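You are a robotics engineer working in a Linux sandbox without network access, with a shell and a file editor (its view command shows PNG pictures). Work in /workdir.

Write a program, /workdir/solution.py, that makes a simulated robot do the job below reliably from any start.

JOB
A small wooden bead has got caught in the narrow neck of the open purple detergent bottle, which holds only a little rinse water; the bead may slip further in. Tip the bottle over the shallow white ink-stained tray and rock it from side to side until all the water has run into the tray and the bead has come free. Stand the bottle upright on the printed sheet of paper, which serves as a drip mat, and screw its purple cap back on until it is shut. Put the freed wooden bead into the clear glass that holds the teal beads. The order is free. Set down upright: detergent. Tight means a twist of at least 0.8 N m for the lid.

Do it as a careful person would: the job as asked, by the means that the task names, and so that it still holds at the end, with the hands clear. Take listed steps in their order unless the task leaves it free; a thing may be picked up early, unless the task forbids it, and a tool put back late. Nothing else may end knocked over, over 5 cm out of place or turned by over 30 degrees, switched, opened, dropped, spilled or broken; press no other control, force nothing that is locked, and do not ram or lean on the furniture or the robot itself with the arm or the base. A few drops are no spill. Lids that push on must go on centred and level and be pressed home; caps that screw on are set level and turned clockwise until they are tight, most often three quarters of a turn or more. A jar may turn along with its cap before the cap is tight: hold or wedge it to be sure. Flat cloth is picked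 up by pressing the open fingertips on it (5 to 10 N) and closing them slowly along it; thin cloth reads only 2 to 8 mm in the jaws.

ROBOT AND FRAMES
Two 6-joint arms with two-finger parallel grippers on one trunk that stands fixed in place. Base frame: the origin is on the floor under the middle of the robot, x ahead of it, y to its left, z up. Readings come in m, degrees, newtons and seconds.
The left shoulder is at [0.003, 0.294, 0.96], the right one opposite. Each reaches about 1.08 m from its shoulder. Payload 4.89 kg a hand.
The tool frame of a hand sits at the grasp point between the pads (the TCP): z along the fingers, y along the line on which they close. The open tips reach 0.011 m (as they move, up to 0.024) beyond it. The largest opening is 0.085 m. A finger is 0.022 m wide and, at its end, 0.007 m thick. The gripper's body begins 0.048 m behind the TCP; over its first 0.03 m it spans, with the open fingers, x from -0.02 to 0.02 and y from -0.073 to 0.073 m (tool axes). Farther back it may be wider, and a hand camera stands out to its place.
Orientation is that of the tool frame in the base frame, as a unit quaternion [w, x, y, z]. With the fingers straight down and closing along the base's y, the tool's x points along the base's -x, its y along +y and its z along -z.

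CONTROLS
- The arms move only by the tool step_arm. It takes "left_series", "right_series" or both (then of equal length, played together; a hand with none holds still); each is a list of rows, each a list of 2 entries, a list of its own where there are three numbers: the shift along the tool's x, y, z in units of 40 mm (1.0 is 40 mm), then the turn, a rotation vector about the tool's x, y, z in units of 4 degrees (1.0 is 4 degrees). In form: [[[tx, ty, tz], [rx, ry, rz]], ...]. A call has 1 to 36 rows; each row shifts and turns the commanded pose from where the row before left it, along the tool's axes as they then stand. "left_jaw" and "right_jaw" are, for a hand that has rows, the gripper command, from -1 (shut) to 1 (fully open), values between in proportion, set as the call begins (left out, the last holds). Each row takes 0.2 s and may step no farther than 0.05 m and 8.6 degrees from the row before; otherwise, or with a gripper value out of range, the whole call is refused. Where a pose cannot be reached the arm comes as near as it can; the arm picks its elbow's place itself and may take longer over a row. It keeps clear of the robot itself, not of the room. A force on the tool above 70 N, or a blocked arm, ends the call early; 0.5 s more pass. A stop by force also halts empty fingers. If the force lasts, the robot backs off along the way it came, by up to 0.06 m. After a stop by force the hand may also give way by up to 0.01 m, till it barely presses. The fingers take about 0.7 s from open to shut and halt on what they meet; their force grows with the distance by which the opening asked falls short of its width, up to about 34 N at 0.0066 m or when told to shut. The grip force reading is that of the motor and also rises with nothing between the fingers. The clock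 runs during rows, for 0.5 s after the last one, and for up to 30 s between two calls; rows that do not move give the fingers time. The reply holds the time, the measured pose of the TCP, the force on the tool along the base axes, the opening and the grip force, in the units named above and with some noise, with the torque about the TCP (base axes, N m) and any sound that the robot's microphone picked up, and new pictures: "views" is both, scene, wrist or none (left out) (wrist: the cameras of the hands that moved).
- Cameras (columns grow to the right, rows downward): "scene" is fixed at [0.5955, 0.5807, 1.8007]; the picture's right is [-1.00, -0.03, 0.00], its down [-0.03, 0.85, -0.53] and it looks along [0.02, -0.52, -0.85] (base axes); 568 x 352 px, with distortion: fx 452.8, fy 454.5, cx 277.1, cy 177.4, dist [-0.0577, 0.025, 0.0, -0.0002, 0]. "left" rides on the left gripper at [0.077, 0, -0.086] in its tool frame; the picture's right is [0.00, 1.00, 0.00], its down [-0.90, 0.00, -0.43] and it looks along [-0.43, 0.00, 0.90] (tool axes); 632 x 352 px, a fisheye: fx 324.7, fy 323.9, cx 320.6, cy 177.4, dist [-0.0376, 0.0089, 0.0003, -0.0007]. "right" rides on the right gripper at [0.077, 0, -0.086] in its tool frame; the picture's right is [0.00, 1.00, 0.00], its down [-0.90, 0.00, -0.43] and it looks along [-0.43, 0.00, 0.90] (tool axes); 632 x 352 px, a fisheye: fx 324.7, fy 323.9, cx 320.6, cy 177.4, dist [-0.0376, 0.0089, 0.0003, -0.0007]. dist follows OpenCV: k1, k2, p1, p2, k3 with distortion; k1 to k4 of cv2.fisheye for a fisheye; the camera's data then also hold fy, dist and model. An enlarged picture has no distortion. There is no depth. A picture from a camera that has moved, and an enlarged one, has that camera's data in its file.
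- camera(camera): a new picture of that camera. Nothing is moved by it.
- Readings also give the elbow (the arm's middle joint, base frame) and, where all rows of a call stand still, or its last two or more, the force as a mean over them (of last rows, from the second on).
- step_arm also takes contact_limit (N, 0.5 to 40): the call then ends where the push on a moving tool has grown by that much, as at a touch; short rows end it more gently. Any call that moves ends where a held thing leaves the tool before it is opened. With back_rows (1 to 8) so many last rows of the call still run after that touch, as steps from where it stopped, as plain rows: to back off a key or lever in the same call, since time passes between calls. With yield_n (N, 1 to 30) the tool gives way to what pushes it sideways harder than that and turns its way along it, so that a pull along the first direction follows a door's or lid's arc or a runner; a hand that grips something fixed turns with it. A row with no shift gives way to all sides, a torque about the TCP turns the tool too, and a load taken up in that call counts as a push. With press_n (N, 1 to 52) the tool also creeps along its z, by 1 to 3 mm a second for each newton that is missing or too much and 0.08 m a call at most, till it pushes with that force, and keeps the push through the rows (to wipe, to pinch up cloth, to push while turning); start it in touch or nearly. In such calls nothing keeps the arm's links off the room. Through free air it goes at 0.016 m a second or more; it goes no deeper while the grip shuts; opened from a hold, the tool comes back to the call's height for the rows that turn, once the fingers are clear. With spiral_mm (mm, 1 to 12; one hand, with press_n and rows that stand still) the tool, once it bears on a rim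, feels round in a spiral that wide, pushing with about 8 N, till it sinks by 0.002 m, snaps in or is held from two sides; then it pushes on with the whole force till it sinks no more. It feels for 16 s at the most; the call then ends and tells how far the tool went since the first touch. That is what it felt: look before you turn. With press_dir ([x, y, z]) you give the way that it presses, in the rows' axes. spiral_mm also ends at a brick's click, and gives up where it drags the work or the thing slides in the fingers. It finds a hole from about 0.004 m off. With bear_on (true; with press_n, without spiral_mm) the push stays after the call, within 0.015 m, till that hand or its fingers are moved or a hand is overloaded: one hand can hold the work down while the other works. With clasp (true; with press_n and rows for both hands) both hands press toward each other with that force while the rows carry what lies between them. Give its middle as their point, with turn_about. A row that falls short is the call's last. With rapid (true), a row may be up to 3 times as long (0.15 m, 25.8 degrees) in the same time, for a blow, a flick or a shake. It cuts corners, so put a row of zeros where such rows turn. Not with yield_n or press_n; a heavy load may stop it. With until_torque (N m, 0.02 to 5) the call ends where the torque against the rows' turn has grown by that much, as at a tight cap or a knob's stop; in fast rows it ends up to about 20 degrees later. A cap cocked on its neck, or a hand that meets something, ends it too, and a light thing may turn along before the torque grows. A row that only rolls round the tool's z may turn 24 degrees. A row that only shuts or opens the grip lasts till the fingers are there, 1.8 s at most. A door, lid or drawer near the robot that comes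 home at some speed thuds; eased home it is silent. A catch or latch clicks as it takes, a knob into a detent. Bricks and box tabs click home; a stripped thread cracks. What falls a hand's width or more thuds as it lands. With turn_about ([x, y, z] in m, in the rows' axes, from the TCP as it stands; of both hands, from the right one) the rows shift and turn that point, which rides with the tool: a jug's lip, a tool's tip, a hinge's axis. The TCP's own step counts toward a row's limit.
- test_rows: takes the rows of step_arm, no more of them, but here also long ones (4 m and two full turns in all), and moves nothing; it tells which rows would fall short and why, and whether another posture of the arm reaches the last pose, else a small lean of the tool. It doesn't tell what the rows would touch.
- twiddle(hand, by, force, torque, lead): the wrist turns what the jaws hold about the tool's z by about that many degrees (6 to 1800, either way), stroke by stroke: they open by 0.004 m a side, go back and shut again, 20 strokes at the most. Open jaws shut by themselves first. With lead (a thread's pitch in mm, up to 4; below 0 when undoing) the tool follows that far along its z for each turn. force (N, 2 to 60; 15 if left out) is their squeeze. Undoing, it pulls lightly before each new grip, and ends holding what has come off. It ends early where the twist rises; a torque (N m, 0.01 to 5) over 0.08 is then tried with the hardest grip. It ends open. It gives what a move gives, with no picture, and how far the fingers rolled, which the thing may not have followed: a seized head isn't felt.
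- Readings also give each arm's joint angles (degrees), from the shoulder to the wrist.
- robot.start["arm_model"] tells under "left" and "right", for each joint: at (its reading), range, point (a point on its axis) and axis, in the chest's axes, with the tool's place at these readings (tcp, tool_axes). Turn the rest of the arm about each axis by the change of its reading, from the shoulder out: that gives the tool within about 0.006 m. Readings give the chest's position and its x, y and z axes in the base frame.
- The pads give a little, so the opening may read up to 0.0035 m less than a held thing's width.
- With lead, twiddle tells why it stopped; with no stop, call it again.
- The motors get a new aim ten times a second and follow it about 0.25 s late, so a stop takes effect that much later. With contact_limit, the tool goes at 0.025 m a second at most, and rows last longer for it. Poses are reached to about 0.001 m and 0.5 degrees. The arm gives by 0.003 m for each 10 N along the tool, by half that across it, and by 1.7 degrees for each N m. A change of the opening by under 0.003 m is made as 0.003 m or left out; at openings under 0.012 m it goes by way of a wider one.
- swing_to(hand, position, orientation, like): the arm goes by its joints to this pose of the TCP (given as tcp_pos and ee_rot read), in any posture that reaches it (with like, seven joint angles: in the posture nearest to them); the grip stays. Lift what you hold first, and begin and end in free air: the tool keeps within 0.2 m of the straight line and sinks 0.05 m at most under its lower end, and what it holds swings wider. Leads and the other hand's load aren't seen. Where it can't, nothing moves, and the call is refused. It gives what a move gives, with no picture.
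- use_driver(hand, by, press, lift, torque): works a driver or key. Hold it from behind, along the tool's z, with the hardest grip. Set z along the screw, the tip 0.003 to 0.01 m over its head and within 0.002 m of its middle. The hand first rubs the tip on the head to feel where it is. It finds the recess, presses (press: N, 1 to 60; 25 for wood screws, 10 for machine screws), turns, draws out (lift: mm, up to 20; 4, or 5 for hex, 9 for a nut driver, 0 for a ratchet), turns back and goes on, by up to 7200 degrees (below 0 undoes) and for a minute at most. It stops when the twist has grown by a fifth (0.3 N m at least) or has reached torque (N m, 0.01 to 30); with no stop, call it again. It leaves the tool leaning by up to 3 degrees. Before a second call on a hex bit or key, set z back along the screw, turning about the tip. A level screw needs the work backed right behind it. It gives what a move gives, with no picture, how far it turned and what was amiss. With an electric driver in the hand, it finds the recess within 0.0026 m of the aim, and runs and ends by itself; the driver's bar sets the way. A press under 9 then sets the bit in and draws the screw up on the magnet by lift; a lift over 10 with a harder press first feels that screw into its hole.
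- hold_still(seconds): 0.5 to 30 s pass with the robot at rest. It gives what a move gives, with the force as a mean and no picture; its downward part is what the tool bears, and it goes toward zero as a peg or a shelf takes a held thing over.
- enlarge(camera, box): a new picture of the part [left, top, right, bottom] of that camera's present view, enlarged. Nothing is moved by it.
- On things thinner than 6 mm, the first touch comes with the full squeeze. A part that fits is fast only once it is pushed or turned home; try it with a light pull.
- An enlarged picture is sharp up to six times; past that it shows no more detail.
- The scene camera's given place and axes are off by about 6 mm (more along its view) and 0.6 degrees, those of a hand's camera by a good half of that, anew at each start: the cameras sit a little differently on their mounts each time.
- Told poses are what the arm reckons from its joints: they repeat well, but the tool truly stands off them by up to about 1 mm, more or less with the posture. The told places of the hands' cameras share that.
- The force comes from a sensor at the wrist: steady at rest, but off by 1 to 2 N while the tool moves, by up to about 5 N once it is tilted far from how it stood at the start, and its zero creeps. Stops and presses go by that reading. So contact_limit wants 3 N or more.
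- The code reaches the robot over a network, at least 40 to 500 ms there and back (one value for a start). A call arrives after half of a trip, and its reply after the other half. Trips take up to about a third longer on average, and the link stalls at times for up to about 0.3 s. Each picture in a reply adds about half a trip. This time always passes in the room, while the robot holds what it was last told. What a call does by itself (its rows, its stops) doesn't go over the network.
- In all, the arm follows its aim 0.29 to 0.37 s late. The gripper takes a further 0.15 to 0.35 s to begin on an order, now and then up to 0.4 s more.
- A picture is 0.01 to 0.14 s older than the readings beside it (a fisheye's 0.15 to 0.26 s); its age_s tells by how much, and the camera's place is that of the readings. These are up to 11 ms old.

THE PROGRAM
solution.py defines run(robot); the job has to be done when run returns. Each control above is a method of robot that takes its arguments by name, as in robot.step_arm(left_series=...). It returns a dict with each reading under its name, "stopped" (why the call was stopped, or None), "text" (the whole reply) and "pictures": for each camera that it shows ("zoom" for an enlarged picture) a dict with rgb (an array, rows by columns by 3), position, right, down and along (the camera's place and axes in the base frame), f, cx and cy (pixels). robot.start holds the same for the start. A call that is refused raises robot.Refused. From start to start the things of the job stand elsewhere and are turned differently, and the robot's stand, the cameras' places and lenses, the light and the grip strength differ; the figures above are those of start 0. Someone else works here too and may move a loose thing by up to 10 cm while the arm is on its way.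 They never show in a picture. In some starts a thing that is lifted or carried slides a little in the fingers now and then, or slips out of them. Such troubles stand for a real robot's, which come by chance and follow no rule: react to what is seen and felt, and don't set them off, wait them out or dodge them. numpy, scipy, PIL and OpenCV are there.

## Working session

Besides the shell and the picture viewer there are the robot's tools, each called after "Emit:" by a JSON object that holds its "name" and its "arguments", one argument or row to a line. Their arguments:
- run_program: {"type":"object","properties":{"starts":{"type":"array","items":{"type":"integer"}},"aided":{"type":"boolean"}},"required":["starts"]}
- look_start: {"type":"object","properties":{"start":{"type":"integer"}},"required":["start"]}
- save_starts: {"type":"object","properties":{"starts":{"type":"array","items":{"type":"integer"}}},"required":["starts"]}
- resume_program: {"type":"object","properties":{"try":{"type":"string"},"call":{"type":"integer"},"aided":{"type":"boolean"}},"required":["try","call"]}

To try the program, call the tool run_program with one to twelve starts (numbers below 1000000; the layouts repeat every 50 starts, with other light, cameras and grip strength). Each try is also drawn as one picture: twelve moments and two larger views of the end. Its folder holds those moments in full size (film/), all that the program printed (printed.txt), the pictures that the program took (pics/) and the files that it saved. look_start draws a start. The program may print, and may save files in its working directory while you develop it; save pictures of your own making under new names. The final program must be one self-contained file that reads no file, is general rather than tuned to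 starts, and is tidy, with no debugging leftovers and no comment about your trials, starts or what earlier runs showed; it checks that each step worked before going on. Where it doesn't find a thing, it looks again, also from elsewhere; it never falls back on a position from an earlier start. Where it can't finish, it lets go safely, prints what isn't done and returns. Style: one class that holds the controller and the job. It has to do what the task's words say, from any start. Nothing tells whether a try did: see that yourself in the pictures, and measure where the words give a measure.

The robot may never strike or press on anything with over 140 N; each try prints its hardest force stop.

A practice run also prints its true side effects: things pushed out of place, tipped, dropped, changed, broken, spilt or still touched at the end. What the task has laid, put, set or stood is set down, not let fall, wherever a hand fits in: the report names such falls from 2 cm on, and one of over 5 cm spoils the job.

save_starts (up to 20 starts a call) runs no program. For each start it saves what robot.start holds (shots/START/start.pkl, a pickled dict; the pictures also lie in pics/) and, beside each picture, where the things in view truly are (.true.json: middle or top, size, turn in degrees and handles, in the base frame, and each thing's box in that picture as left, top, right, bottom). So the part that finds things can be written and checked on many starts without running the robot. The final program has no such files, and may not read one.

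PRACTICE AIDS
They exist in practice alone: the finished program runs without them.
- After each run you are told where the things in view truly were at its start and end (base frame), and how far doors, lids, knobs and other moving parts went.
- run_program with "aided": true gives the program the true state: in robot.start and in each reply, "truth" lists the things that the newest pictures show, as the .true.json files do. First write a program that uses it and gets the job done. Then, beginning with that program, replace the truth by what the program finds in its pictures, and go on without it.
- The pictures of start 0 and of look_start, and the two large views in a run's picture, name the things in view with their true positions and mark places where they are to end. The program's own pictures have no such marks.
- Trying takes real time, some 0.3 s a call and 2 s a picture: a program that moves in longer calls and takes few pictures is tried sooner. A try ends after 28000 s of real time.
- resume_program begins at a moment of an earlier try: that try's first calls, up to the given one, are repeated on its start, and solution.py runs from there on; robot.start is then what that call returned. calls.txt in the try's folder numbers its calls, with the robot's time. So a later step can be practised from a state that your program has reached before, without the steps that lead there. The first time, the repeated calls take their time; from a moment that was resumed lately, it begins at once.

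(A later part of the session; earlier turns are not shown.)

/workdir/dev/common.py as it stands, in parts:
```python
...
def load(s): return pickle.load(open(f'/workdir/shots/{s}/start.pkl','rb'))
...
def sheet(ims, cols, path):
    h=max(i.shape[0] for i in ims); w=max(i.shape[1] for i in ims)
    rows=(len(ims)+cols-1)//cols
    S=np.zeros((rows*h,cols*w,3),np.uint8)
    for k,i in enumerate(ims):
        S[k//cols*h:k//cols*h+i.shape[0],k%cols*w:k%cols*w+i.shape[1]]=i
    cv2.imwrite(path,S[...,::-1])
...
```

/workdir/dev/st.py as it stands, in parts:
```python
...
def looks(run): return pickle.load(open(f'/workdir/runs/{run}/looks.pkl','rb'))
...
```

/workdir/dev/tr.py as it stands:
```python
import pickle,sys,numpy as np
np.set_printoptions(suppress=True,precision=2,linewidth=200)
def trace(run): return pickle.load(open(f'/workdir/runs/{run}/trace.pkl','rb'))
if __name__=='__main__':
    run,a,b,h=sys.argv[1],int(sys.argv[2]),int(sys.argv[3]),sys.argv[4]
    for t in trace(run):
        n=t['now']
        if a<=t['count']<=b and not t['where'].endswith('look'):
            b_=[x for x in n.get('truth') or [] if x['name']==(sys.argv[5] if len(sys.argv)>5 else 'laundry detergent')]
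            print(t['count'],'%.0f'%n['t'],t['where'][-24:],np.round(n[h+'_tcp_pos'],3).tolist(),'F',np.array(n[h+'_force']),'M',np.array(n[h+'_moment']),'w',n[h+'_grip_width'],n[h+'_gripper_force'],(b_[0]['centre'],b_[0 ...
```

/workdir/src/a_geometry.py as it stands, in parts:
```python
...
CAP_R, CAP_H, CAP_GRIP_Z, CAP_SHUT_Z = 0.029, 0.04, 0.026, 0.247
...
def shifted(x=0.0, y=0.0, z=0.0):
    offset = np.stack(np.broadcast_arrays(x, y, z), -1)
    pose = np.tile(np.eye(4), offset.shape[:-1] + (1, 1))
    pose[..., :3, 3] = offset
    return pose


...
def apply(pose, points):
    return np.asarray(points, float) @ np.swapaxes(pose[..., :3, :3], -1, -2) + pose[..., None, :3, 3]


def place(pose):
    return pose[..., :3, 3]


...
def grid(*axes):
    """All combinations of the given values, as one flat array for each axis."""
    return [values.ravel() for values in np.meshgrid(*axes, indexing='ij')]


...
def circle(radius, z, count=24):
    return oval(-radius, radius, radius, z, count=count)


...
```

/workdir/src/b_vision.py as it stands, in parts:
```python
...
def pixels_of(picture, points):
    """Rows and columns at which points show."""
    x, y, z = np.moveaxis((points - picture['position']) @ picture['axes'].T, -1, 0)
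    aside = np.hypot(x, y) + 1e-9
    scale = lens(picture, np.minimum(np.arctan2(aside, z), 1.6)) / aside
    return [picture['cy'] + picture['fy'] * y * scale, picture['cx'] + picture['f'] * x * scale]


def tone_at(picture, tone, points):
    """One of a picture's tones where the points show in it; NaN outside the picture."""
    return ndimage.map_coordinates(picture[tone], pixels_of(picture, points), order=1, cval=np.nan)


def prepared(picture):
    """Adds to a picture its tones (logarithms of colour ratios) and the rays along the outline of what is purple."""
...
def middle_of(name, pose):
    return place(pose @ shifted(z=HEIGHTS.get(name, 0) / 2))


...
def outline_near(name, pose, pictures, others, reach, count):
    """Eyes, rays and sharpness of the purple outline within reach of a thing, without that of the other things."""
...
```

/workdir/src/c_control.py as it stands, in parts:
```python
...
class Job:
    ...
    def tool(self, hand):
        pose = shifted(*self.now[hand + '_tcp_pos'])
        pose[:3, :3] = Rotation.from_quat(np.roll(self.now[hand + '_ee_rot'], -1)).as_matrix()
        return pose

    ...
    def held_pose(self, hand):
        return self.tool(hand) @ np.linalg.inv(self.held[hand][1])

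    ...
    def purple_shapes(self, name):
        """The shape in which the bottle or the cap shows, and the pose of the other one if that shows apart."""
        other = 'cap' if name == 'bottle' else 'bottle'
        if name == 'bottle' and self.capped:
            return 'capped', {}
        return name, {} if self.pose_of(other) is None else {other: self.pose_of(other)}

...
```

```bash
cd /workdir/dev; python3 - <<'E'
import pickle,glob,collections,re
from tr import trace
for t in trace('051_start175'):
    if 'spiral_mm' in t['args']:
        print(t['count'],repr(t['now']['stopped']),[l for l in t['now']['text'].split('\n') if 'tool went' in l or 'spiral' in l or 'touch' in l])
C=collections.Counter()
for f in sorted(glob.glob('/workdir/runs/0[345]*/trace.pkl')):
    tr=pickle.load(open(f,'rb'))
    for i,t in enumerate(tr):
        if 'spiral_mm' in t['args']:
            dz=tr[i-1]['now']['left_tcp_pos'][2]-t['now']['left_tcp_pos'][2]
            print(f.split('/')[3],t['count'],round(dz*1000),round(t['now']['t']-tr[i-1]['now']['t']),(t['now']['stopped'] or '')[28:90])
E
python3 - <<'E'
import sys; sys.path.insert(0,'/workdir/dev')
import pickle,cv2
from common import sheet
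log=pickle.load(open('/workdir/runs/051_start175/looks.pkl','rb'))
ims=[l['shots']['left']['rgb'] for l in log if l['count'] in (92,99,105,111)]
sheet(ims,2,'/workdir/view/a.png')
E
```

```text
102 'stopped in row 10 (left hand): it sank and bears again, or is held from two sides; the commanded pose is now the measured one' ['the left tool went since the first touch: [-0.0014, 0.0022, -0.0333]']
108 None ['the left tool went since the first touch: [-0.0029, 0.0033, 0.0]']
114 None ['the left tool went since the first touch: [-0.0043, 0.0029, -0.0005]']
120 None ['the left tool went since the first touch: [0.0023, 0.0055, 0.0]']
030_start1 99 32 19 
030_start12 100 34 7 ): it sank and bears again, or is held from two sides; the com
030_start19 124 33 10 ): it sank and bears again, or is held from two sides; the com
030_start21 139 34 5 ): it sank and bears again, or is held from two sides; the com
030_start27 100 34 6 ): it sank and bears again, or is held from two sides; the com
030_start37 102 34 7 ): it sank and bears again, or is held from two sides; the com
030_start7 99 33 9 ): it sank and bears again, or is held from two sides; the com
031_start35 53 34 6 ): it sank and bears again, or is held from two sides; the com
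032_start39 52 32 20 
034_start16 79 33 20 
035_start1 102 34 8 ): it sank and bears again, or is held from two sides; the com
035_start16 103 34 8 ): it sank and bears again, or is held from two sides; the com
035_start19 177 33 7 ): it sank and bears again, or is held from two sides; the com
035_start21 104 34 10 ): it sank and bears again, or is held from two sides; the com
035_start37 104 34 5 ): it sank and bears again, or is held from two sides; the com
035_start38 103 34 4 ): it sank and bears again, or is held from two sides; the com
035_start7 101 33 7 ): it sank and bears again, or is held from two sides; the com
038_start3 176 34 10 ): it sank and bears again, or is held from two sides; the com
038_start4 166 33 7 ): it sank and bears again, or is held from two sides; the com
039_start109 100 33 20 
039_start114 98 33 10 ): it sank and bears again, or is held from two sides; the com
039_start115 184 33 20 
039_start123 100 33 6 ): it sank and bears again, or is held from two sides; the com
041_start106 170 33 7 ): it sank and bears again, or is held from two sides; the com
041_start115 104 34 7 ): it sank and bears again, or is held from two sides; the com
041_start117 103 34 11 ): it sank and bears again, or is held from two sides; the com
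041_start120 100 34 6 ): it sank and bears again, or is held from two sides; the com
041_start125 103 33 7 ): it sank and bears again, or is held from two sides; the com
041_start126 104 34 7 ): it sank and bears again, or is held from two sides; the com
041_start127 275 34 8 ): it sank and bears again, or is held from two sides; the com
041_start128 87 34 7 ): it sank and bears again, or is held from two sides; the com
042_start100 101 33 20 
042_start127 173 33 9 ): it sank and bears again, or is held from two sides; the com
042_start130 104 33 8 ): it sank and bears again, or is held from two sides; the com
042_start132 100 33 20 
042_start135 102 33 6 ): it sank and bears again, or is held from two sides; the com
042_start136 129 33 20 
042_start137 103 33 8 ): it sank and bears again, or is held from two sides; the com
042_start138 101 34 7 ): it sank and bears again, or is held from two sides; the com
043_start103 103 34 9 ): it sank and bears again, or is held from two sides; the com
043_start104 99 34 4 ): it sank and bears again, or is held from two sides; the com
043_start107 133 34 4 ): it sank and bears again, or is held from two sides; the com
043_start111 132 34 6 ): it sank and bears again, or is held from two sides; the com
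043_start112 100 33 12 ): it sank and bears again, or is held from two sides; the com
043_start113 103 33 6 ): it sank and bears again, or is held from two sides; the com
043_start116 98 33 8 ): it sank and bears again, or is held from two sides; the com
043_start119 178 33 11 ): it sank and bears again, or is held from two sides; the com
043_start121 102 33 6 ): it sank and bears again, or is held from two sides; the com
043_start130 102 33 7 ): it sank and bears again, or is held from two sides; the com
044_start101 99 33 9 ): it sank and bears again, or is held from two sides; the com
044_start51 99 34 7 ): it sank and bears again, or is held from two sides; the com
044_start54 99 33 6 ): it sank and bears again, or is held from two sides; the com
044_start55 84 34 7 ): it sank and bears again, or is held from two sides; the com
044_start57 101 33 6 ): it sank and bears again, or is held from two sides; the com
044_start58 101 33 10 ): it sank and bears again, or is held from two sides; the com
044_start59 85 34 11 ): it sank and bears again, or is held from two sides; the com
044_start60 130 33 20 
045_start61 108 33 12 ): it sank and bears again, or is held from two sides; the com
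045_start65 102 34 5 ): it sank and bears again, or is held from two sides; the com
045_start66 105 33 7 ): it sank and bears again, or is held from two sides; the com
045_start67 86 34 6 ): it sank and bears again, or is held from two sides; the com
045_start68 87 34 6 ): it sank and bears again, or is held from two sides; the com
045_start77 102 3 17 
045_start77 108 0 17 
045_start77 114 -1 17 
045_start77 120 -1 17 
045_start77 158 33 11 ): it sank and bears again, or is held from two sides; the com
045_start79 102 33 7 ): it sank and bears again, or is held from two sides; the com
045_start81 129 33 9 ): it sank and bears again, or is held from two sides; the com
046_start69 102 33 9 ): it sank and bears again, or is held from two sides; the com
046_start71 101 34 8 ): it sank and bears again, or is held from two sides; the com
046_start71 107 34 10 ): it sank and bears again, or is held from two sides; the com
046_start72 86 33 20 ): it sank and bears again, or is held from two sides; the com
046_start73 101 34 9 ): it sank and bears again, or is held from two sides; the com
046_start75 101 33 6 ): it sank and bears again, or is held from two sides; the com
046_start76 103 33 4 ): it sank and bears again, or is held from two sides; the com
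046_start78 86 33 10 ): it sank and bears again, or is held from two sides; the com
047_start151 175 33 10 ): it sank and bears again, or is held from two sides; the com
047_start83 129 33 6 ): it sank and bears again, or is held from two sides; the com
047_start85 119 33 11 ): it sank and bears again, or is held from two sides; the com
047_start86 105 33 9 ): it sank and bears again, or is held from two sides; the com
048_start87 105 33 11 ): it sank and bears again, or is held from two sides; the com
050_start158 86 33 20 
050_start159 148 34 9 ): it sank and bears again, or is held from two sides; the com
050_start160 103 33 20 
050_start161 170 33 20 
050_start162 122 33 9 ): it sank and bears again, or is held from two sides; the com
051_start157 103 32 20 
051_start166 102 34 6 ): it sank and bears again, or is held from two sides; the com
051_start168 86 33 13 ): it sank and bears again, or is held from two sides; the com
051_start169 106 33 7 ): it sank and bears again, or is held from two sides; the com
051_start171 101 34 9 ): it sank and bears again, or is held from two sides; the com
051_start171 107 34 14 ): it sank and bears again, or is held from two sides; the com
051_start172 85 33 9 ): it sank and bears again, or is held from two sides; the com
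051_start173 124 33 5 ): it sank and bears again, or is held from two sides; the com
051_start175 102 33 14 ): it sank and bears again, or is held from two sides; the com
051_start175 108 32 19 
051_start175 114 0 17 
051_start175 120 0 17 
051_start72 85 0 17 
051_start72 91 33 9 ): it sank and bears again, or is held from two sides; the com
```

View /workdir/view/a.png

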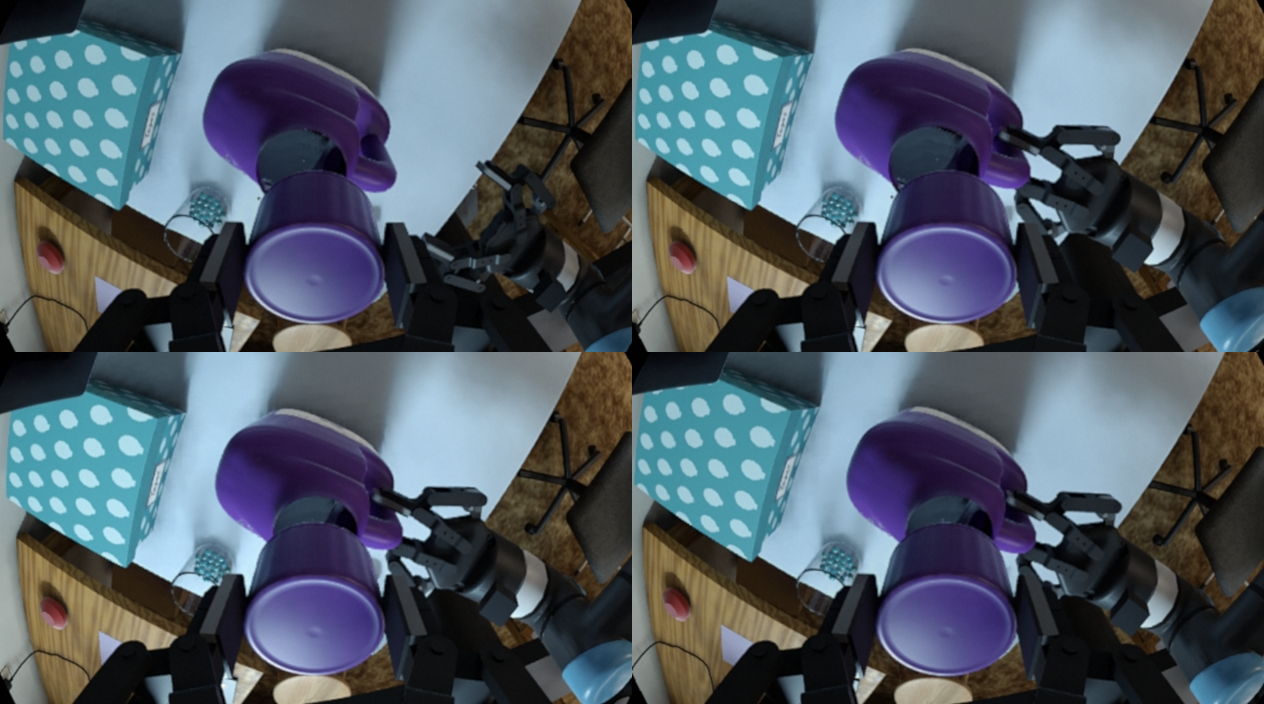

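```bash
cd /workdir/dev; cat st.py; cat > capfit.py <<'E'
import pickle,glob,numpy as np,sys
np.set_printoptions(suppress=True,precision=1,linewidth=200)
items=[]
for f in sorted(glob.glob('/workdir/runs/0[345]*/looks.pkl')):
    try: log=pickle.load(open(f,'rb'))
    except Exception: continue
    for l in log:
        for g in l.get('grips',[]):
            if g[1]=='cap' and g[2] is not None and 'left' in l['shots']:
                items.append((f.split('/')[3],l))
pickle.dump(items,open('/tmp/capitems.pkl','wb'))
print(len(items))
E
python3 capfit.py; python3 - <<'E'
import pickle,numpy as np
from scipy.spatial.transform import Rotation
np.set_printoptions(suppress=True,precision=1,linewidth=200)
items=pickle.load(open('/tmp/capitems.pkl','rb'))
for r,l in items:
    n=l['now']; R=Rotation.from_quat(np.roll(n['left_ee_rot'],-1)).as_matrix()
    t=(np.array(l['true']['cap']['centre'])-n['left_tcp_pos'])@R*1000
    d=[g[2] for g in l['grips'] if g[1]=='cap'][0]@R
    if np.linalg.norm(t-[0,0,6])>4 or np.linalg.norm(d)>4.5: print(r,l['count'],'true in tool',t,'err',d,l['true']['cap'].get('tilt'))
E
```

```text
"""rebuild a Job from a logged look"""
import pickle,glob,numpy as np,types
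src=''.join(open('/workdir/src/'+f).read() for f in ('a_geometry.py','b_vision.py','c_control.py','e_job.py'))
G={}; exec(compile(src,'sol','exec'),G); globals().update({k:v for k,v in G.items() if not k.startswith('__')})
np.set_printoptions(suppress=True,precision=3,linewidth=190)
def looks(run): return pickle.load(open(f'/workdir/runs/{run}/looks.pkl','rb'))
def job(run,count=None):
    L=looks(run); e=L[-1] if count is None else [e for e in L if e['count']==count][0]
    j=Job(types.SimpleNamespace(start=e['now'])); j.at=dict(e['at']); j.held=dict(e['held']); j.capped=e['capped']; j.mounts=e['mounts']
    for h,n,d,g in e.get('grips',[]): j.held[h]=(n,g)
    return j,e
154
035_start1 99 true in tool [-0.6 -0.3  1.8] err [-2.1  0.8  2. ] 1
041_start124 174 true in tool [-2.   0.7 -0.8] err [ 0.  -0.8  5.2] 1
041_start129 108 true in tool [-3.3 -0.  -0.4] err [-0.2  0.6  4.3] 0
042_start127 170 true in tool [-2.4  0.4  1.9] err [ 0.6 -0.2  2.6] 0
042_start137 100 true in tool [-1.4 -0.3  0.8] err [-0.8  0.2  3.3] 0
042_start138 98 true in tool [-1.5  0.8  0.1] err [-1.7 -0.5  4.2] 1
043_start103 100 true in tool [-1.4  0.1  1.9] err [-1.7  0.   1.9] 0
045_start77 99 true in tool [-0.9  0.2 32.8] err [  1.1   0.2 -26.8] 0
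045_start77 105 true in tool [-0.9  0.5 32.2] err [  1.1  -0.1 -26.2] 1
045_start77 111 true in tool [-1.4  0.1 33. ] err [  1.6   0.3 -27. ] 0
045_start77 117 true in tool [-0.7 -0.2 32.8] err [  0.9   0.6 -26.8] 1
046_start71 98 true in tool [-0.5 -0.6 -7.4] err [-2.1  1.4  9.6] 1
046_start71 104 true in tool [-0.5 -0.4 -7.2] err [-2.3  1.3  6.3] 0
046_start80 100 true in tool [ 0.5  0.  -7.2] err [ 0.3 -0.2  9.3] 0
046_start80 105 true in tool [ 0.9  0.3 -7.4] err [ 0.5 -0.5  7. ] 0
047_start83 126 true in tool [-0.7 -0.2  0.2] err [-1.8  0.3  2.7] 0
047_start86 102 true in tool [ 0.2 -0.2 32.6] err [-2.7  0.1  3.1] 1
050_start156 143 true in tool [-1.5  0.  -1.8] err [-0.7  0.2  5.2] 0
050_start158 83 true in tool [-1.6  0.3  1.9] err [-1.1 -0.2  1.6] 0
050_start164 96 true in tool [-8.3 -0.  23.5] err [ 0.4 -0.2  2.2] 2
051_start170 99 true in tool [-0.6 -0.4 -4.5] err [0.2 0.  8. ] 0
051_start170 104 true in tool [-0.1 -0.7 -4.9] err [-0.7  0.5  5.4] 1
051_start171 98 true in tool [-1.8  0.6 -4.8] err [-1.7 -0.6  8.1] 0
051_start171 104 true in tool [-1.6  0.4 -4.9] err [-3.2 -0.2  5.6] 0
051_start175 99 true in tool [-8.9  0.2 25.6] err [ -2.9  -0.5 -12.3] 0
051_start175 105 true in tool [-9.4 -0.3 26.3] err [ -1.6  -0.2 -13.5] 0
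051_start175 111 true in tool [-9.1  0.2 26.1] err [-12.4  -0.6  12.3] 0
051_start175 117 true in tool [-9.2  0.4 26.5] err [-10.5  -0.5  10.2] 1
```

```bash
cd /workdir/dev; cat > capfit2.py <<'E'
import pickle,sys,numpy as np,types,cv2
import st
from st import *
np.set_printoptions(suppress=True,precision=1,linewidth=200)
items=pickle.load(open('/tmp/capitems.pkl','rb'))
def case(l):
    j=Job(types.SimpleNamespace(start=l['now'])); j.at=dict(l['at']); j.held=dict(l['held']); j.capped=l['capped']; j.mounts=l['mounts']
    return j,[prepared(l['shots']['left'])]
def err(j,l,pose):
    return (middle_of('cap',pose)-l['true']['cap']['centre'])@j.tool('left')[:3,:3]*1000
if __name__=='__main__':
    ims=[]
    for r,l in items:
        if (r,l['count']) in [('045_start77',99),('046_start71',98),('051_start170',99),('051_start175',99),('050_start164',96),('042_start137',100)]:
            j,p=case(l); p=p[0]
            im=p['rgb'].copy()
            shape,others=j.purple_shapes('cap')
            eyes,rays,sharp=outline_near('cap',j.held_pose('left'),[p],others,0.15,4000)
            rows,cols=pixels_of(p,eyes+rays*0.1)
            for a,b,s in zip(rows,cols,sharp): im[int(round(a))%352,int(round(b))%632]=(0,255,0) if s else (255,0,0)
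            t=shifted(*l['true']['cap']['centre'])@shifted(z=-.02)
            for z in (0,0.036):
                for a,b in zip(*pixels_of(p,apply(t,circle(CAP_R,z,40)))): cv2.circle(im,(int(round(b)),int(round(a))),1,(255,255,0),-1)
            ims.append(cv2.resize(im[90:,170:470],None,fx=1.7,fy=1.7))
    from common import sheet
    sheet(ims,3,'/workdir/view/a.png')
E
python3 capfit2.py
```

```text
(no output)
```

View /workdir/view/a.png

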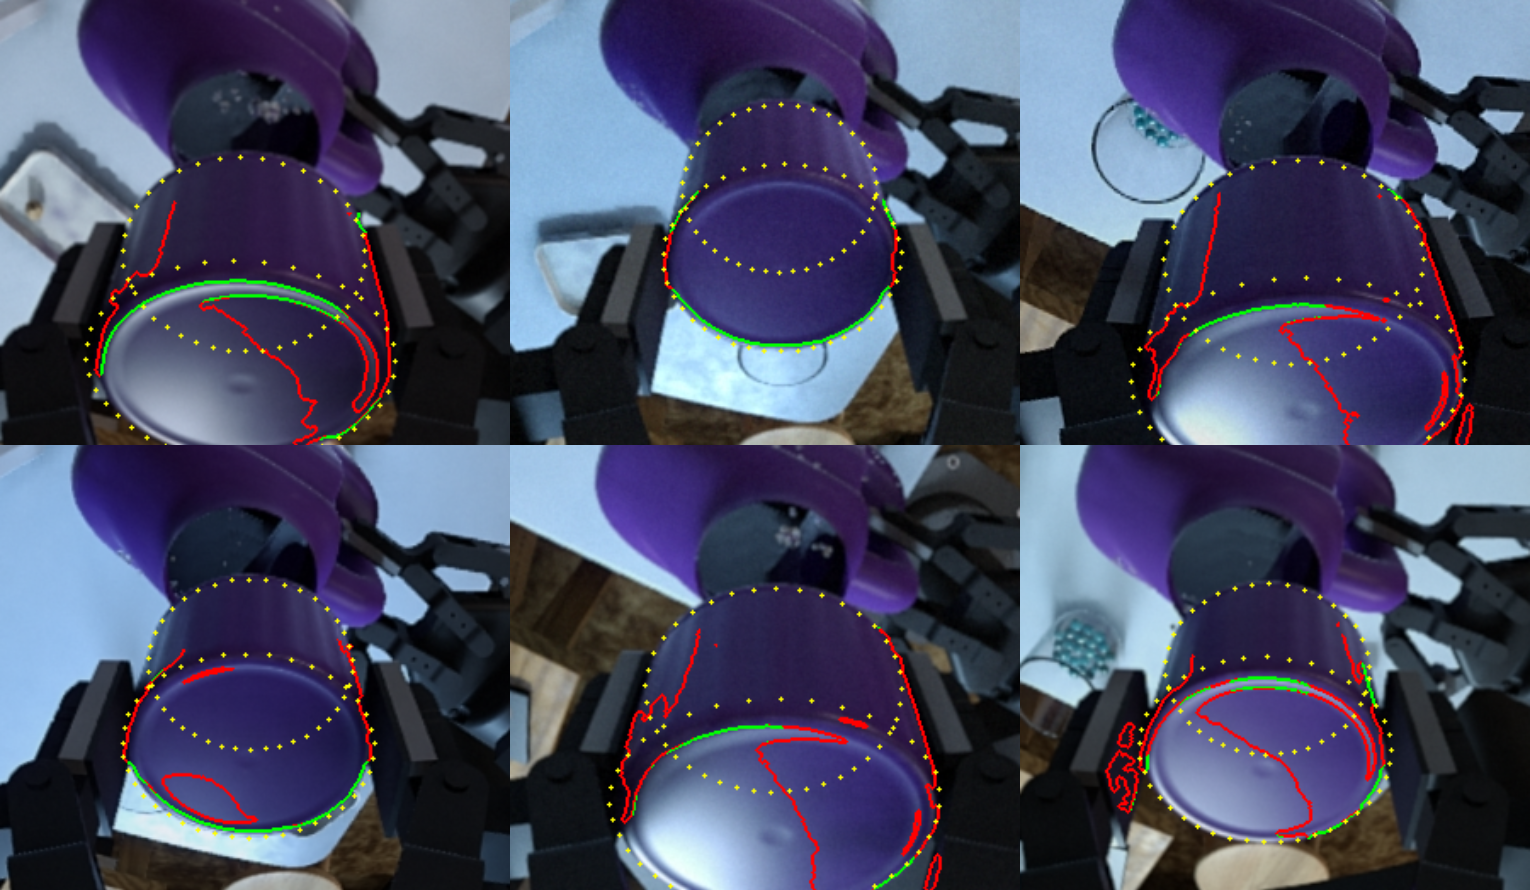

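```bash
cd /workdir/dev; export OMP_NUM_THREADS=1 OPENBLAS_NUM_THREADS=1; cat > capfit3.py <<'E'
from capfit2 import *
import os
if not os.path.exists('/tmp/capcases.pkl'):
    C=[]
    for r,l in items:
        j,p=case(l); p=p[0]; tool=j.tool('left')
        t=place(np.linalg.inv(tool)@shifted(*l['true']['cap']['centre']))
        C.append((r,l['count'],{k:p[k] for k in ('rgb','position','axes','f','fy','cx','cy','dist','light','red','teal')},tool,t,l['true']['cap'].get('tilt')))
    pickle.dump(C,open('/tmp/capcases.pkl','wb'))
C=pickle.load(open('/tmp/capcases.pkl','rb'))
if __name__=='__main__':
    # mean picture in the cap's top plane and on its wall
    tops=[];walls=[];g=[]
    for r,c,p,tool,t,_ in C:
        pose=tool@shifted(*t)
        x,y=np.meshgrid(np.linspace(.036,-.036,145),np.linspace(-.036,.036,145),indexing='ij')
        P=np.stack([x,y,0*x-.02],-1).reshape(-1,3)
        tops.append(tone_at(p,'light',apply(pose,P)).reshape(145,145))
        z,a=np.meshgrid(np.linspace(.036,-.036,145),np.linspace(-1.4,1.4,145),indexing='ij')
        P=np.stack([.029*np.cos(a),.029*np.sin(a),z],-1).reshape(-1,3)
        walls.append(tone_at(p,'light',apply(pose,P)).reshape(145,145))
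    import warnings; warnings.simplefilter('ignore')
    ims=[]
    for A in (np.array(tops),np.array(walls)):
        m=np.nanmean(A-np.nanmean(A,(1,2),keepdims=True),0); gy,gx=np.gradient(A,axis=(1,2)); e=np.nanmean(np.tanh(np.hypot(gx,gy)/.06),0)
        for q in (m,e):
            q=np.nan_to_num(q); q=(255*(q-q.min())/(q.max()-q.min())).astype(np.uint8)
            ims.append(cv2.resize(np.dstack([q]*3),None,fx=2.5,fy=2.5))
    from common import sheet
    sheet(ims,4,'/workdir/view/a.png')
    e=np.nanmean(np.tanh(np.abs(np.gradient(np.array(tops),axis=1))/.06),0)[:,62:83].mean(1)
    print([(round(36-i*.5,1),round(v,2)) for i,v in enumerate(e) if 20<abs(36-i*.5)<32])
    e=np.nanmean(np.tanh(np.abs(np.gradient(np.array(walls),axis=1))/.06),0)[:,42:103].mean(1)
    print([(round(36-i*.5,1),round(v,2)) for i,v in enumerate(e) if 16<(36-i*.5)<25])
E
python3 capfit3.py | sed 's/np.float[0-9]*//g'
```

```text
[(31.5, (0.3)), (31.0, (0.33)), (30.5, (0.36)), (30.0, (0.44)), (29.5, (0.57)), (29.0, (0.73)), (28.5, (0.81)), (28.0, (0.86)), (27.5, (0.92)), (27.0, (0.92)), (26.5, (0.88)), (26.0, (0.81)), (25.5, (0.8)), (25.0, (0.85)), (24.5, (0.8)), (24.0, (0.66)), (23.5, (0.45)), (23.0, (0.26)), (22.5, (0.16)), (22.0, (0.13)), (21.5, (0.12)), (21.0, (0.11)), (20.5, (0.11)), (-20.5, (0.76)), (-21.0, (0.76)), (-21.5, (0.8)), (-22.0, (0.8)), (-22.5, (0.86)), (-23.0, (0.82)), (-23.5, (0.8)), (-24.0, (0.79)), (-24.5, (0.77)), (-25.0, (0.73)), (-25.5, (0.66)), (-26.0, (0.55)), (-26.5, (0.47)), (-27.0, (0.44)), (-27.5, (0.44)), (-28.0, (0.42)), (-28.5, (0.41)), (-29.0, (0.38)), (-29.5, (0.36)), (-30.0, (0.35)), (-30.5, (0.32)), (-31.0, (0.32)), (-31.5, (0.33))]
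[(24.5, (0.55)), (24.0, (0.59)), (23.5, (0.62)), (23.0, (0.63)), (22.5, (0.62)), (22.0, (0.57)), (21.5, (0.51)), (21.0, (0.46)), (20.5, (0.41)), (20.0, (0.37)), (19.5, (0.33)), (19.0, (0.29)), (18.5, (0.27)), (18.0, (0.24)), (17.5, (0.21)), (17.0, (0.17)), (16.5, (0.14))]
```

View /workdir/view/a.png

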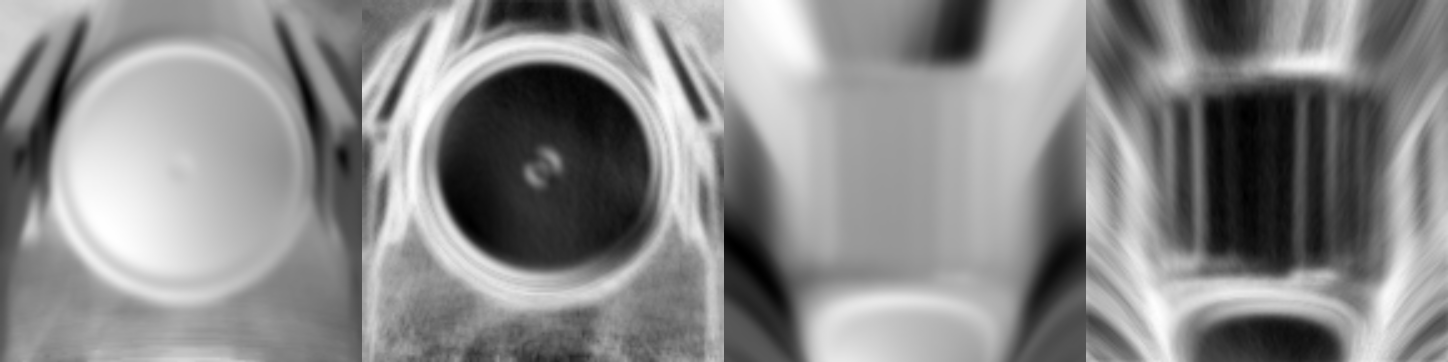

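```bash
cd /workdir/dev; export OMP_NUM_THREADS=1 OPENBLAS_NUM_THREADS=1; cat > capfit4.py <<'E'
from capfit3 import *
from scipy import ndimage
import time
for c in C:
    p=c[2]; p['rough']=ndimage.gaussian_gradient_magnitude(p['light'],0.7)
def score(p,poses,pairs):
    return np.mean([np.nan_to_num(np.tanh((tone_at(p,t,apply(poses,a))-tone_at(p,t,apply(poses,b)))/f)).mean(-1) for t,f,a,b in pairs],0)
def fit(p,tool,pairs):
    poses=tool@shifted(*grid(np.arange(-.018,.019,.002),[-.001,.001],np.arange(-.03,.016,.002)))
    step=.002; th=np.array([-1,0,1])/3; x,y,z=grid(th,th,th)
    while True:
        s=score(p,poses,pairs); poses=poses[np.argsort(-s)[:int(step*20000)]]
        if step<.001: return poses[0],s.max()
        poses=(poses[:,None]@shifted(x*step,y*step,z*step)).reshape(-1,4,4); step/=3
def run(name,pairs,show=False):
    E=[];S=[]
    for r,c,p,tool,t,tilt in C:
        pose,s=fit(p,tool,pairs); E.append((place(np.linalg.inv(tool)@pose)-t+(0,0,.02))*1000); S.append(s)
    E=np.array(E); m=np.median(E,0); d=np.linalg.norm(E-m,axis=1)
    print(name,'median',m,'sd',np.median(np.abs(E-m),0)*1.48,'p95',np.percentile(d,95).round(1),'max',d.max().round(1),'score min/med',np.min(S).round(2),np.median(S).round(2))
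    if show:
        for c,e,s,dd in zip(C,E,S,d):
            if dd>3: print('   ',c[0],c[1],c[4]*1000,e-m,round(s,2))
if __name__=='__main__':
  for R in (.0245,):
    ring=circle(R,0,32)
    run(f'light in/out {R}',[('light',.1,ring,circle(R-.0025,0,32)),('light',.1,ring,circle(R+.003,0,32))],True)
    run(f'rough {R}',[('rough',.02,ring,circle(R-.005,0,32))])
    run(f'all {R}',[('light',.1,ring,circle(R-.0025,0,32)),('light',.1,ring,circle(R+.003,0,32)),('rough',.02,ring,circle(R-.005,0,32))],True)
E
python3 capfit4.py
```

```text
light in/out 0.0245 median [ 0.  -0.3  1. ] sd [1.8 0.7 1.8] p95 8.9 max 30.7 score min/med 0.31 0.74
    030_start37 99 [-0.2  0.1  6.2] [ 2.2  0.6 -3.2] 0.69
    030_start38 140 [-0.6  0.7  6.4] [-4.8  0.7  7.2] 0.69
    032_start39 49 [-1.3 -0.7  6. ] [ 1.9  0.  -2.4] 0.74
    034_start16 76 [-1.5 -0.2  2.5] [-2.5  1.5  5.8] 0.73
    035_start1 99 [-0.6 -0.3  1.8] [-5.5  2.3  5.8] 0.61
    035_start19 174 [-2.9 -0.1  4.5] [-3.2  0.8  7.1] 0.63
    035_start37 101 [-1.1  0.1  5.9] [ 3.8 -0.1 -4.3] 0.7
    038_start3 173 [-0.3  0.5  5.2] [-4.4  0.1  7.8] 0.72
    039_start105 82 [-0.8  0.8  6.3] [-3.2 -0.1  6. ] 0.6
    039_start106 130 [0.4 0.7 6.5] [ 0.9 -0.  -2.9] 0.72
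    039_start109 97 [-1.5  0.2  5.8] [-3.9  0.5  6.5] 0.66
    039_start114 95 [-1.7 -0.9  5.6] [-3.7  1.5  8. ] 0.62
    041_start117 100 [-1.7  0.   6.4] [-4.3  0.7  7.9] 0.73
    041_start124 174 [-2.   0.7 -0.8] [-5.4  0.6  7.1] 0.64
    041_start128 84 [-0.2 -0.3  5.7] [-3.2  0.9  5.9] 0.7
    041_start129 108 [-3.3 -0.  -0.4] [-3.4  1.4  6.7] 0.6
    042_start127 170 [-2.4  0.4  1.9] [-4.3  0.9  7.7] 0.69
    042_start135 99 [-1.5  0.3  5.6] [-3.8  0.3  8. ] 0.74
    042_start137 100 [-1.4 -0.3  0.8] [-4.   1.6  7.5] 0.66
    042_start138 98 [-1.5  0.8  0.1] [-5.2  1.2  6.9] 0.62
    042_start139 100 [-2.2 -0.7  6.5] [-4.5  2.7  5.8] 0.66
    043_start101 97 [-0.3 -0.3  5.2] [-3.7  1.   7.1] 0.64
    043_start103 100 [-1.4  0.1  1.9] [-5.3  1.9  6.4] 0.63
    043_start107 130 [-0.8  0.2  5.5] [-3.9  0.5  7.5] 0.7
    043_start112 97 [-1.1 -0.8  5.4] [-2.9  1.5  7.6] 0.75
    043_start121 99 [-0.3 -0.4  3.8] [-4.4  1.7  6.5] 0.7
    044_start101 96 [-1.7 -0.3  5.9] [-3.   1.7  5.7] 0.68
    044_start51 96 [0.2 0.5 6.4] [-6.9  0.8 10.6] 0.75
    044_start52 159 [-1.4 -0.   6.1] [-2.7  1.3  4.9] 0.64
    044_start59 82 [-1.7  0.3  6.8] [ 2.9 -0.3 -3.8] 0.66
    045_start67 83 [-2.8  1.4  5.1] [-3.2 -0.1  7.2] 0.73
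    045_start77 99 [-0.9  0.2 32.8] [ 4.2 -0.2 -7.2] 0.55
    045_start77 105 [-0.9  0.5 32.2] [ 4.1  0.2 -7.2] 0.51
    045_start77 111 [-1.4  0.1 33. ] [ 5.4 -0.1 -8. ] 0.54
    045_start77 117 [-0.7 -0.2 32.8] [ 4.7  0.2 -8.5] 0.52
    045_start77 155 [-0.6  0.1  6.4] [-5.4  0.6  7.2] 0.67
    045_start79 99 [ 0.1 -0.5  6.4] [-4.8  1.2  7.2] 0.69
    045_start81 126 [-2.2 -0.6  5.7] [-3.9  1.3  7.9] 0.7
    046_start70 98 [-0.3  0.2  2.2] [-4.4  1.8  6.8] 0.66
    046_start71 98 [-0.5 -0.6 -7.4] [-2.9  2.6  4.4] 0.51
    046_start71 104 [-0.5 -0.4 -7.2] [-2.9  2.4  4.2] 0.51
    046_start73 98 [-1.5 -1.1  2.7] [-3.2  1.8  6.3] 0.73
    046_start80 105 [ 0.9  0.3 -7.4] [ 7.7 -0.3 29.7] 0.31
    047_start85 116 [-1.4  0.8  5.5] [-4.6 -0.1  8.1] 0.73
    048_start87 102 [ 0.1 -0.3  6.2] [-4.1  1.   6.8] 0.74
    050_start156 143 [-1.5  0.  -1.8] [-4.6  2.   5.4] 0.55
    050_start159 145 [-1.7  1.   6.5] [-2.3 -0.3  6.5] 0.68
    050_start162 119 [-1.7  0.2  5.5] [-3.7  1.2  6.8] 0.74
    050_start164 96 [-8.3 -0.  23.5] [-1.1  0.7  7.4] 0.71
    050_start165 101 [-1.6  0.7  6.5] [-3.8 -0.   6.5] 0.73
    051_start157 100 [-0.7 -0.9  6.1] [-4.6  2.2  6.2] 0.64
    051_start170 99 [-0.6 -0.4 -4.5] [-4.8  2.4  6.1] 0.54
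    051_start170 104 [-0.1 -0.7 -4.9] [-4.6  2.7  5.9] 0.56
    051_start171 98 [-1.8  0.6 -4.8] [-2.3  0.7  4.4] 0.67
    051_start171 104 [-1.6  0.4 -4.9] [-3.1  1.   5.2] 0.67
    051_start72 82 [-0.2  0.4  5.3] [ 2.9 -1.1 -1.7] 0.7
rough 0.0245 median [ 4.3  0.1 -1.8] sd [2.4 1.  2.5] p95 7.7 max 24.4 score min/med 0.62 0.98
all 0.0245 median [ 1.1 -0.4  0.4] sd [1.4 0.7 1.2] p95 8.8 max 33.8 score min/med 0.31 0.77
    030_start37 99 [-0.2  0.1  6.2] [-3.6  0.7  6.7] 0.69
    034_start16 76 [-1.5 -0.2  2.5] [-5.6  0.9  7.1] 0.71
    035_start19 174 [-2.9 -0.1  4.5] [-4.2  0.9  7.1] 0.62
    035_start35 99 [-0.5 -0.1  6.1] [-2.6  0.2  2.8] 0.81
    035_start37 101 [-1.1  0.1  5.9] [-4.   0.7  7.7] 0.7
    041_start117 100 [-1.7  0.   6.4] [-5.4  0.7  7.9] 0.75
    041_start124 174 [-2.   0.7 -0.8] [-5.8  0.7  7.1] 0.63
    042_start127 170 [-2.4  0.4  1.9] [-4.7  0.3  7.7] 0.72
    042_start137 100 [-1.4 -0.3  0.8] [-4.4  1.   7.5] 0.66
    043_start121 99 [-0.3 -0.4  3.8] [-4.8  1.8  5.8] 0.68
    044_start51 96 [0.2 0.5 6.4] [-3.3 -0.4  3.2] 0.78
    045_start77 99 [-0.9  0.2 32.8] [ 1.8  0.6 -3.2] 0.59
    045_start77 111 [-1.4  0.1 33. ] [ 2.3  0.6 -4.1] 0.57
    045_start77 117 [-0.7 -0.2 32.8] [ 2.3  1.6 -4.5] 0.54
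    045_start77 155 [-0.6  0.1  6.4] [-5.1  0.7  6.5] 0.69
    046_start71 98 [-0.5 -0.6 -7.4] [-3.3  2.   5. ] 0.52
    046_start71 104 [-0.5 -0.4 -7.2] [-2.6  1.8  4.1] 0.53
    046_start73 98 [-1.5 -1.1  2.7] [-4.9  1.8  6.9] 0.72
    046_start80 100 [ 0.5  0.  -7.2] [-9.6  2.1  8.8] 0.32
    046_start80 105 [ 0.9  0.3 -7.4] [ 7.3  0.4 33. ] 0.31
    048_start87 102 [ 0.1 -0.3  6.2] [-5.8  1.   7.4] 0.71
    050_start164 96 [-8.3 -0.  23.5] [-3.5  0.8  8.1] 0.67
    051_start171 98 [-1.8  0.6 -4.8] [-4.   0.8  5.1] 0.69
    051_start171 104 [-1.6  0.4 -4.9] [-4.1  1.   5.2] 0.69
```

```bash
cd /workdir/dev; export OMP_NUM_THREADS=1 OPENBLAS_NUM_THREADS=1; cat > capfit5.py <<'E'
from capfit4 import *
def arc(r,z,n=12,half=1.0):
    a=np.linspace(-half,half,n); return np.stack([r*np.cos(a),r*np.sin(a),0*a+z],1)
c=lambda r,z=0,n=32: circle(r,z,n)
ring=c(.0245)
V={
 'A rough .023/.020':[('rough',.02,c(.023),c(.020))],
 'B rough .0225/.0195 f.04':[('rough',.04,c(.0225),c(.0195))],
 'C ring out + rough':[('light',.1,ring,c(.0275)),('rough',.02,c(.0225,.001),c(.0195,.001))],
 'D ring out + rough + bottom':[('light',.1,ring,c(.0275)),('rough',.02,c(.0225,.001),c(.0195,.001)),('rough',.02,arc(.0285,.04),arc(.0285,.034))],
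 'E ring in/out + rough + bottom':[('light',.1,ring,c(.0275)),('light',.1,ring,c(.022)),('rough',.02,c(.0225,.001),c(.0195,.001)),('rough',.02,arc(.0285,.04),arc(.0285,.034))],
 'F rough + bottom':[('rough',.02,c(.0225,.001),c(.0195,.001)),('rough',.02,arc(.0285,.04),arc(.0285,.034))],
}
for k in list(V)[int(sys.argv[1])::2]: run(k,V[k])
E
python3 capfit5.py 0 > /tmp/a.txt & python3 capfit5.py 1; wait; cat /tmp/a.txt
```

```text
B rough .0225/.0195 f.04 median [ 9.  -0.1 -6.2] sd [2.2 0.8 3. ] p95 6.5 max 48.3 score min/med 0.52 0.89
D ring out + rough + bottom median [1.1 0.2 0. ] sd [0.8 0.7 1.5] p95 5.4 max 11.0 score min/med 0.43 0.82
F rough + bottom median [1.2 0.2 0.2] sd [1.  0.8 1.6] p95 5.4 max 14.3 score min/med 0.62 0.84
A rough .023/.020 median [ 6.9 -0.4 -4.1] sd [2.8 0.8 3.8] p95 7.6 max 40.0 score min/med 0.55 0.94
C ring out + rough median [ 4.6 -0.  -2.1] sd [1.6 0.7 1.5] p95 5.2 max 41.6 score min/med 0.37 0.84
E ring in/out + rough + bottom median [ 1.  -0.2  0.5] sd [0.6 0.5 1. ] p95 3.6 max 11.5 score min/med 0.34 0.74
```

```bash
cd /workdir/dev; export OMP_NUM_THREADS=1 OPENBLAS_NUM_THREADS=1; cat > capfit5.py <<'E'
from capfit4 import *
def arc(r,z,n=12,half=1.0):
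    a=np.linspace(-half,half,n); return np.stack([r*np.cos(a),r*np.sin(a),0*a+z],1)
c=lambda r,z=0,n=32: circle(r,z,n)
ring=c(.0245)
base=[('light',.1,ring,c(.0275)),('light',.1,ring,c(.022)),('rough',.02,c(.0225,.001),c(.0195,.001))]
V={
 'E':base+[('rough',.02,arc(.0285,.04),arc(.0285,.034))],
 'G bottom x2':base+[('rough',.02,arc(.0285,.04),arc(.0285,.034))]*2,
 'H bottom both':base+[('rough',.02,arc(.0285,.04),arc(.0285,.035)),('rough',.02,arc(.0285,.04),arc(.0285,.045))],
 'I ring only+rough ring':[('light',.1,ring,c(.0275)),('light',.1,ring,c(.022)),('rough',.02,ring,c(.0195)),('rough',.02,arc(.0285,.04),arc(.0285,.034)),('rough',.02,arc(.0285,.04),arc(.0285,.046))],
}
for k in list(V)[int(sys.argv[1])::2]: run(k,V[k],True)
E
python3 capfit5.py 0 > /tmp/a.txt & python3 capfit5.py 1; wait; cat /tmp/a.txt
```

```text
G bottom x2 median [ 1.  -0.1  0.4] sd [0.7 0.6 1.1] p95 3.5 max 8.3 score min/med 0.43 0.76
    039_start109 97 [-1.5  0.2  5.8] [ 3.2  0.9 -3.6] 0.7
    039_start114 95 [-1.7 -0.9  5.6] [ 2.1  1.9 -1.4] 0.72
    041_start126 101 [-1.3  0.9  6.7] [ 2.3  0.2 -2.5] 0.72
    044_start51 96 [0.2 0.5 6.4] [-2.5 -0.7  2.5] 0.81
    044_start59 82 [-1.7  0.3  6.8] [ 2.7  0.8 -3.9] 0.7
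    045_start77 99 [-0.9  0.2 32.8] [ 3.2 -0.5 -6.6] 0.53
    045_start77 105 [-0.9  0.5 32.2] [ 1.9 -0.8 -4.7] 0.58
    046_start71 98 [-0.5 -0.6 -7.4] [ 2.2  1.6 -2.4] 0.59
    046_start80 105 [ 0.9  0.3 -7.4] [-3.9 -0.6  6.9] 0.43
    050_start164 96 [-8.3 -0.  23.5] [-2.1 -0.2  8. ] 0.74
I ring only+rough ring median [ 1.4 -0.1  0.2] sd [0.8 0.6 1. ] p95 3.6 max 31.8 score min/med 0.41 0.72
    030_start37 99 [-0.2  0.1  6.2] [ 1.5  0.4 -3.7] 0.58
    044_start51 96 [0.2 0.5 6.4] [-2.2 -0.7  2.7] 0.77
    044_start59 82 [-1.7  0.3  6.8] [ 2.3  0.8 -3.6] 0.6
    045_start77 99 [-0.9  0.2 32.8] [ 2.8  0.3 -4.3] 0.48
    045_start77 111 [-1.4  0.1 33. ] [ 2.7 -0.3 -3.2] 0.48
    046_start73 98 [-1.5 -1.1  2.7] [-1.9  1.5  4.5] 0.72
    046_start80 105 [ 0.9  0.3 -7.4] [ 5.7 -1.2 31.2] 0.41
    050_start164 96 [-8.3 -0.  23.5] [-1.8 -0.2  6.3] 0.75
    051_start171 98 [-1.8  0.6 -4.8] [-1.6 -0.2  3.3] 0.73
E median [ 1.  -0.2  0.5] sd [0.6 0.5 1. ] p95 3.6 max 11.5 score min/med 0.34 0.74
    035_start37 101 [-1.1  0.1  5.9] [ 2.2  0.5 -3. ] 0.77
    041_start117 100 [-1.7  0.   6.4] [ 2.1  0.6 -2.9] 0.73
    044_start51 96 [0.2 0.5 6.4] [-2.5 -0.6  2.5] 0.79
    044_start59 82 [-1.7  0.3  6.8] [ 2.7  1.  -3.9] 0.68
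    045_start77 99 [-0.9  0.2 32.8] [ 3.2 -0.3 -6.6] 0.56
    045_start77 105 [-0.9  0.5 32.2] [ 1.9 -0.6 -4.7] 0.54
    045_start77 111 [-1.4  0.1 33. ] [ 3.8 -0.2 -7.5] 0.55
    045_start77 117 [-0.7 -0.2 32.8] [ 5.7 -0.6 -9.9] 0.5
    050_start164 96 [-8.3 -0.  23.5] [-2.1 -0.   8. ] 0.68
H bottom both median [ 1.4 -0.   0. ] sd [0.7 0.6 0.9] p95 4.4 max 18.6 score min/med 0.38 0.7
    039_start109 97 [-1.5  0.2  5.8] [ 2.8  0.9 -3.8] 0.67
    041_start117 100 [-1.7  0.   6.4] [ 1.7  0.4 -2.5] 0.71
    041_start126 101 [-1.3  0.9  6.7] [ 2.6  0.2 -4.1] 0.7
    044_start51 96 [0.2 0.5 6.4] [-2.3 -0.8  2.2] 0.74
    044_start59 82 [-1.7  0.3  6.8] [ 2.3  0.8 -3.5] 0.65
    045_start77 99 [-0.9  0.2 32.8] [ 4.8  0.2 -8.2] 0.51
    045_start77 105 [-0.9  0.5 32.2] [ 2.8  0.5 -4.2] 0.46
    045_start77 111 [-1.4  0.1 33. ] [ 4.1  0.3 -7. ] 0.48
    045_start77 117 [-0.7 -0.2 32.8] [ 2.7  1.2 -6.2] 0.44
    046_start80 105 [ 0.9  0.3 -7.4] [-8.3  0.  16.7] 0.38
    050_start159 145 [-1.7  1.   6.5] [ 2.4 -0.6 -1.9] 0.58
    050_start164 96 [-8.3 -0.  23.5] [-2.5 -0.3  7.8] 0.73
```

```bash
cd /workdir/dev; export OMP_NUM_THREADS=1 OPENBLAS_NUM_THREADS=1; cat > capfit6.py <<'E'
from capfit4 import *
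def arc(r,z,n=12,half=1.0):
    a=np.linspace(-half,half,n); return np.stack([r*np.cos(a),r*np.sin(a),0*a+z],1)
c=lambda r,z=0,n=32: circle(r,z,n)
ring=c(.0245)
G=[('light',.1,ring,c(.0275)),('light',.1,ring,c(.022)),('rough',.02,c(.0225,.001),c(.0195,.001))]+[('rough',.02,arc(.0285,.04),arc(.0285,.034))]*2
A=[];B=[];Cc=[];Bo=[];sl=[]
for (r,l),(r2,cn,p,tool,t,_) in zip(items,C):
    R=tool[:3,:3]
    pre=place(np.linalg.inv(l['held']['left'][1])@shifted(z=.02))-t
    old=[g[2] for g in l['grips'] if g[1]=='cap'][0]@R/1000
    pose,s=fit(p,tool,G); new=place(np.linalg.inv(tool)@pose)-t+(0,0,.02)
    b=[g for g in l['grips'] if g[1]=='bottle']
    if not b: continue
    A.append(pre);B.append(old);Cc.append(new);Bo.append(b[0][2]@R/1000); sl.append(np.linalg.norm(pre)>.005)
A,B,Cc,Bo=[1000*np.array(x) for x in (A,B,Cc,Bo)]; sl=np.array(sl)
print('bottle err in tool axes mean',Bo.mean(0),'sd',Bo.std(0))
for n,X in (('pre',A),('outline',B),('ring',Cc)):
    for w,m in (('unslid',~sl),('slid',sl)):
        D=(X-Bo)[m]
        print(n,w,m.sum(),'mean',X[m].mean(0),'sd',X[m].std(0),'| rel. bottle mean',D.mean(0)[:2],'sd',D.std(0)[:2],'lateral p50/p90/max',np.percentile(np.hypot(*D.T[:2]),[50,90,100]))
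E
python3 capfit6.py
```

```text
bottle err in tool axes mean [-0.1  0.5 -0.3] sd [0.9 0.8 0.5]
pre unslid 130 mean [ 1.2 -0.   0.5] sd [0.8 0.6 1. ] | rel. bottle mean [ 1.2 -0.5] sd [1.3 1. ] lateral p50/p90/max [1.7 3.  5.2]
pre slid 24 mean [ 0.5 -0.  -2.7] sd [ 3.8  0.6 15.5] | rel. bottle mean [ 0.7 -0.4] sd [3.7 0.9] lateral p50/p90/max [ 1.8  6.6 12. ]
outline unslid 130 mean [ 0.8 -0.   0.3] sd [1.2 0.6 0.8] | rel. bottle mean [ 0.9 -0.5] sd [1.4 1. ] lateral p50/p90/max [1.6 3.  4.7]
outline slid 24 mean [-1.6  0.1 -0.9] sd [ 3.3  0.5 12.9] | rel. bottle mean [-1.5 -0.3] sd [3.2 0.9] lateral p50/p90/max [ 1.4  3.  12.3]
ring unslid 130 mean [ 1.1 -0.1  0.3] sd [0.8 0.6 1.1] | rel. bottle mean [ 1.2 -0.6] sd [1.2 0.9] lateral p50/p90/max [1.7 3.1 4.3]
ring slid 24 mean [ 0.7 -0.1  0.8] sd [1.4 0.6 2.9] | rel. bottle mean [ 0.9 -0.4] sd [1.5 0.8] lateral p50/p90/max [1.6 3.2 4. ]
```

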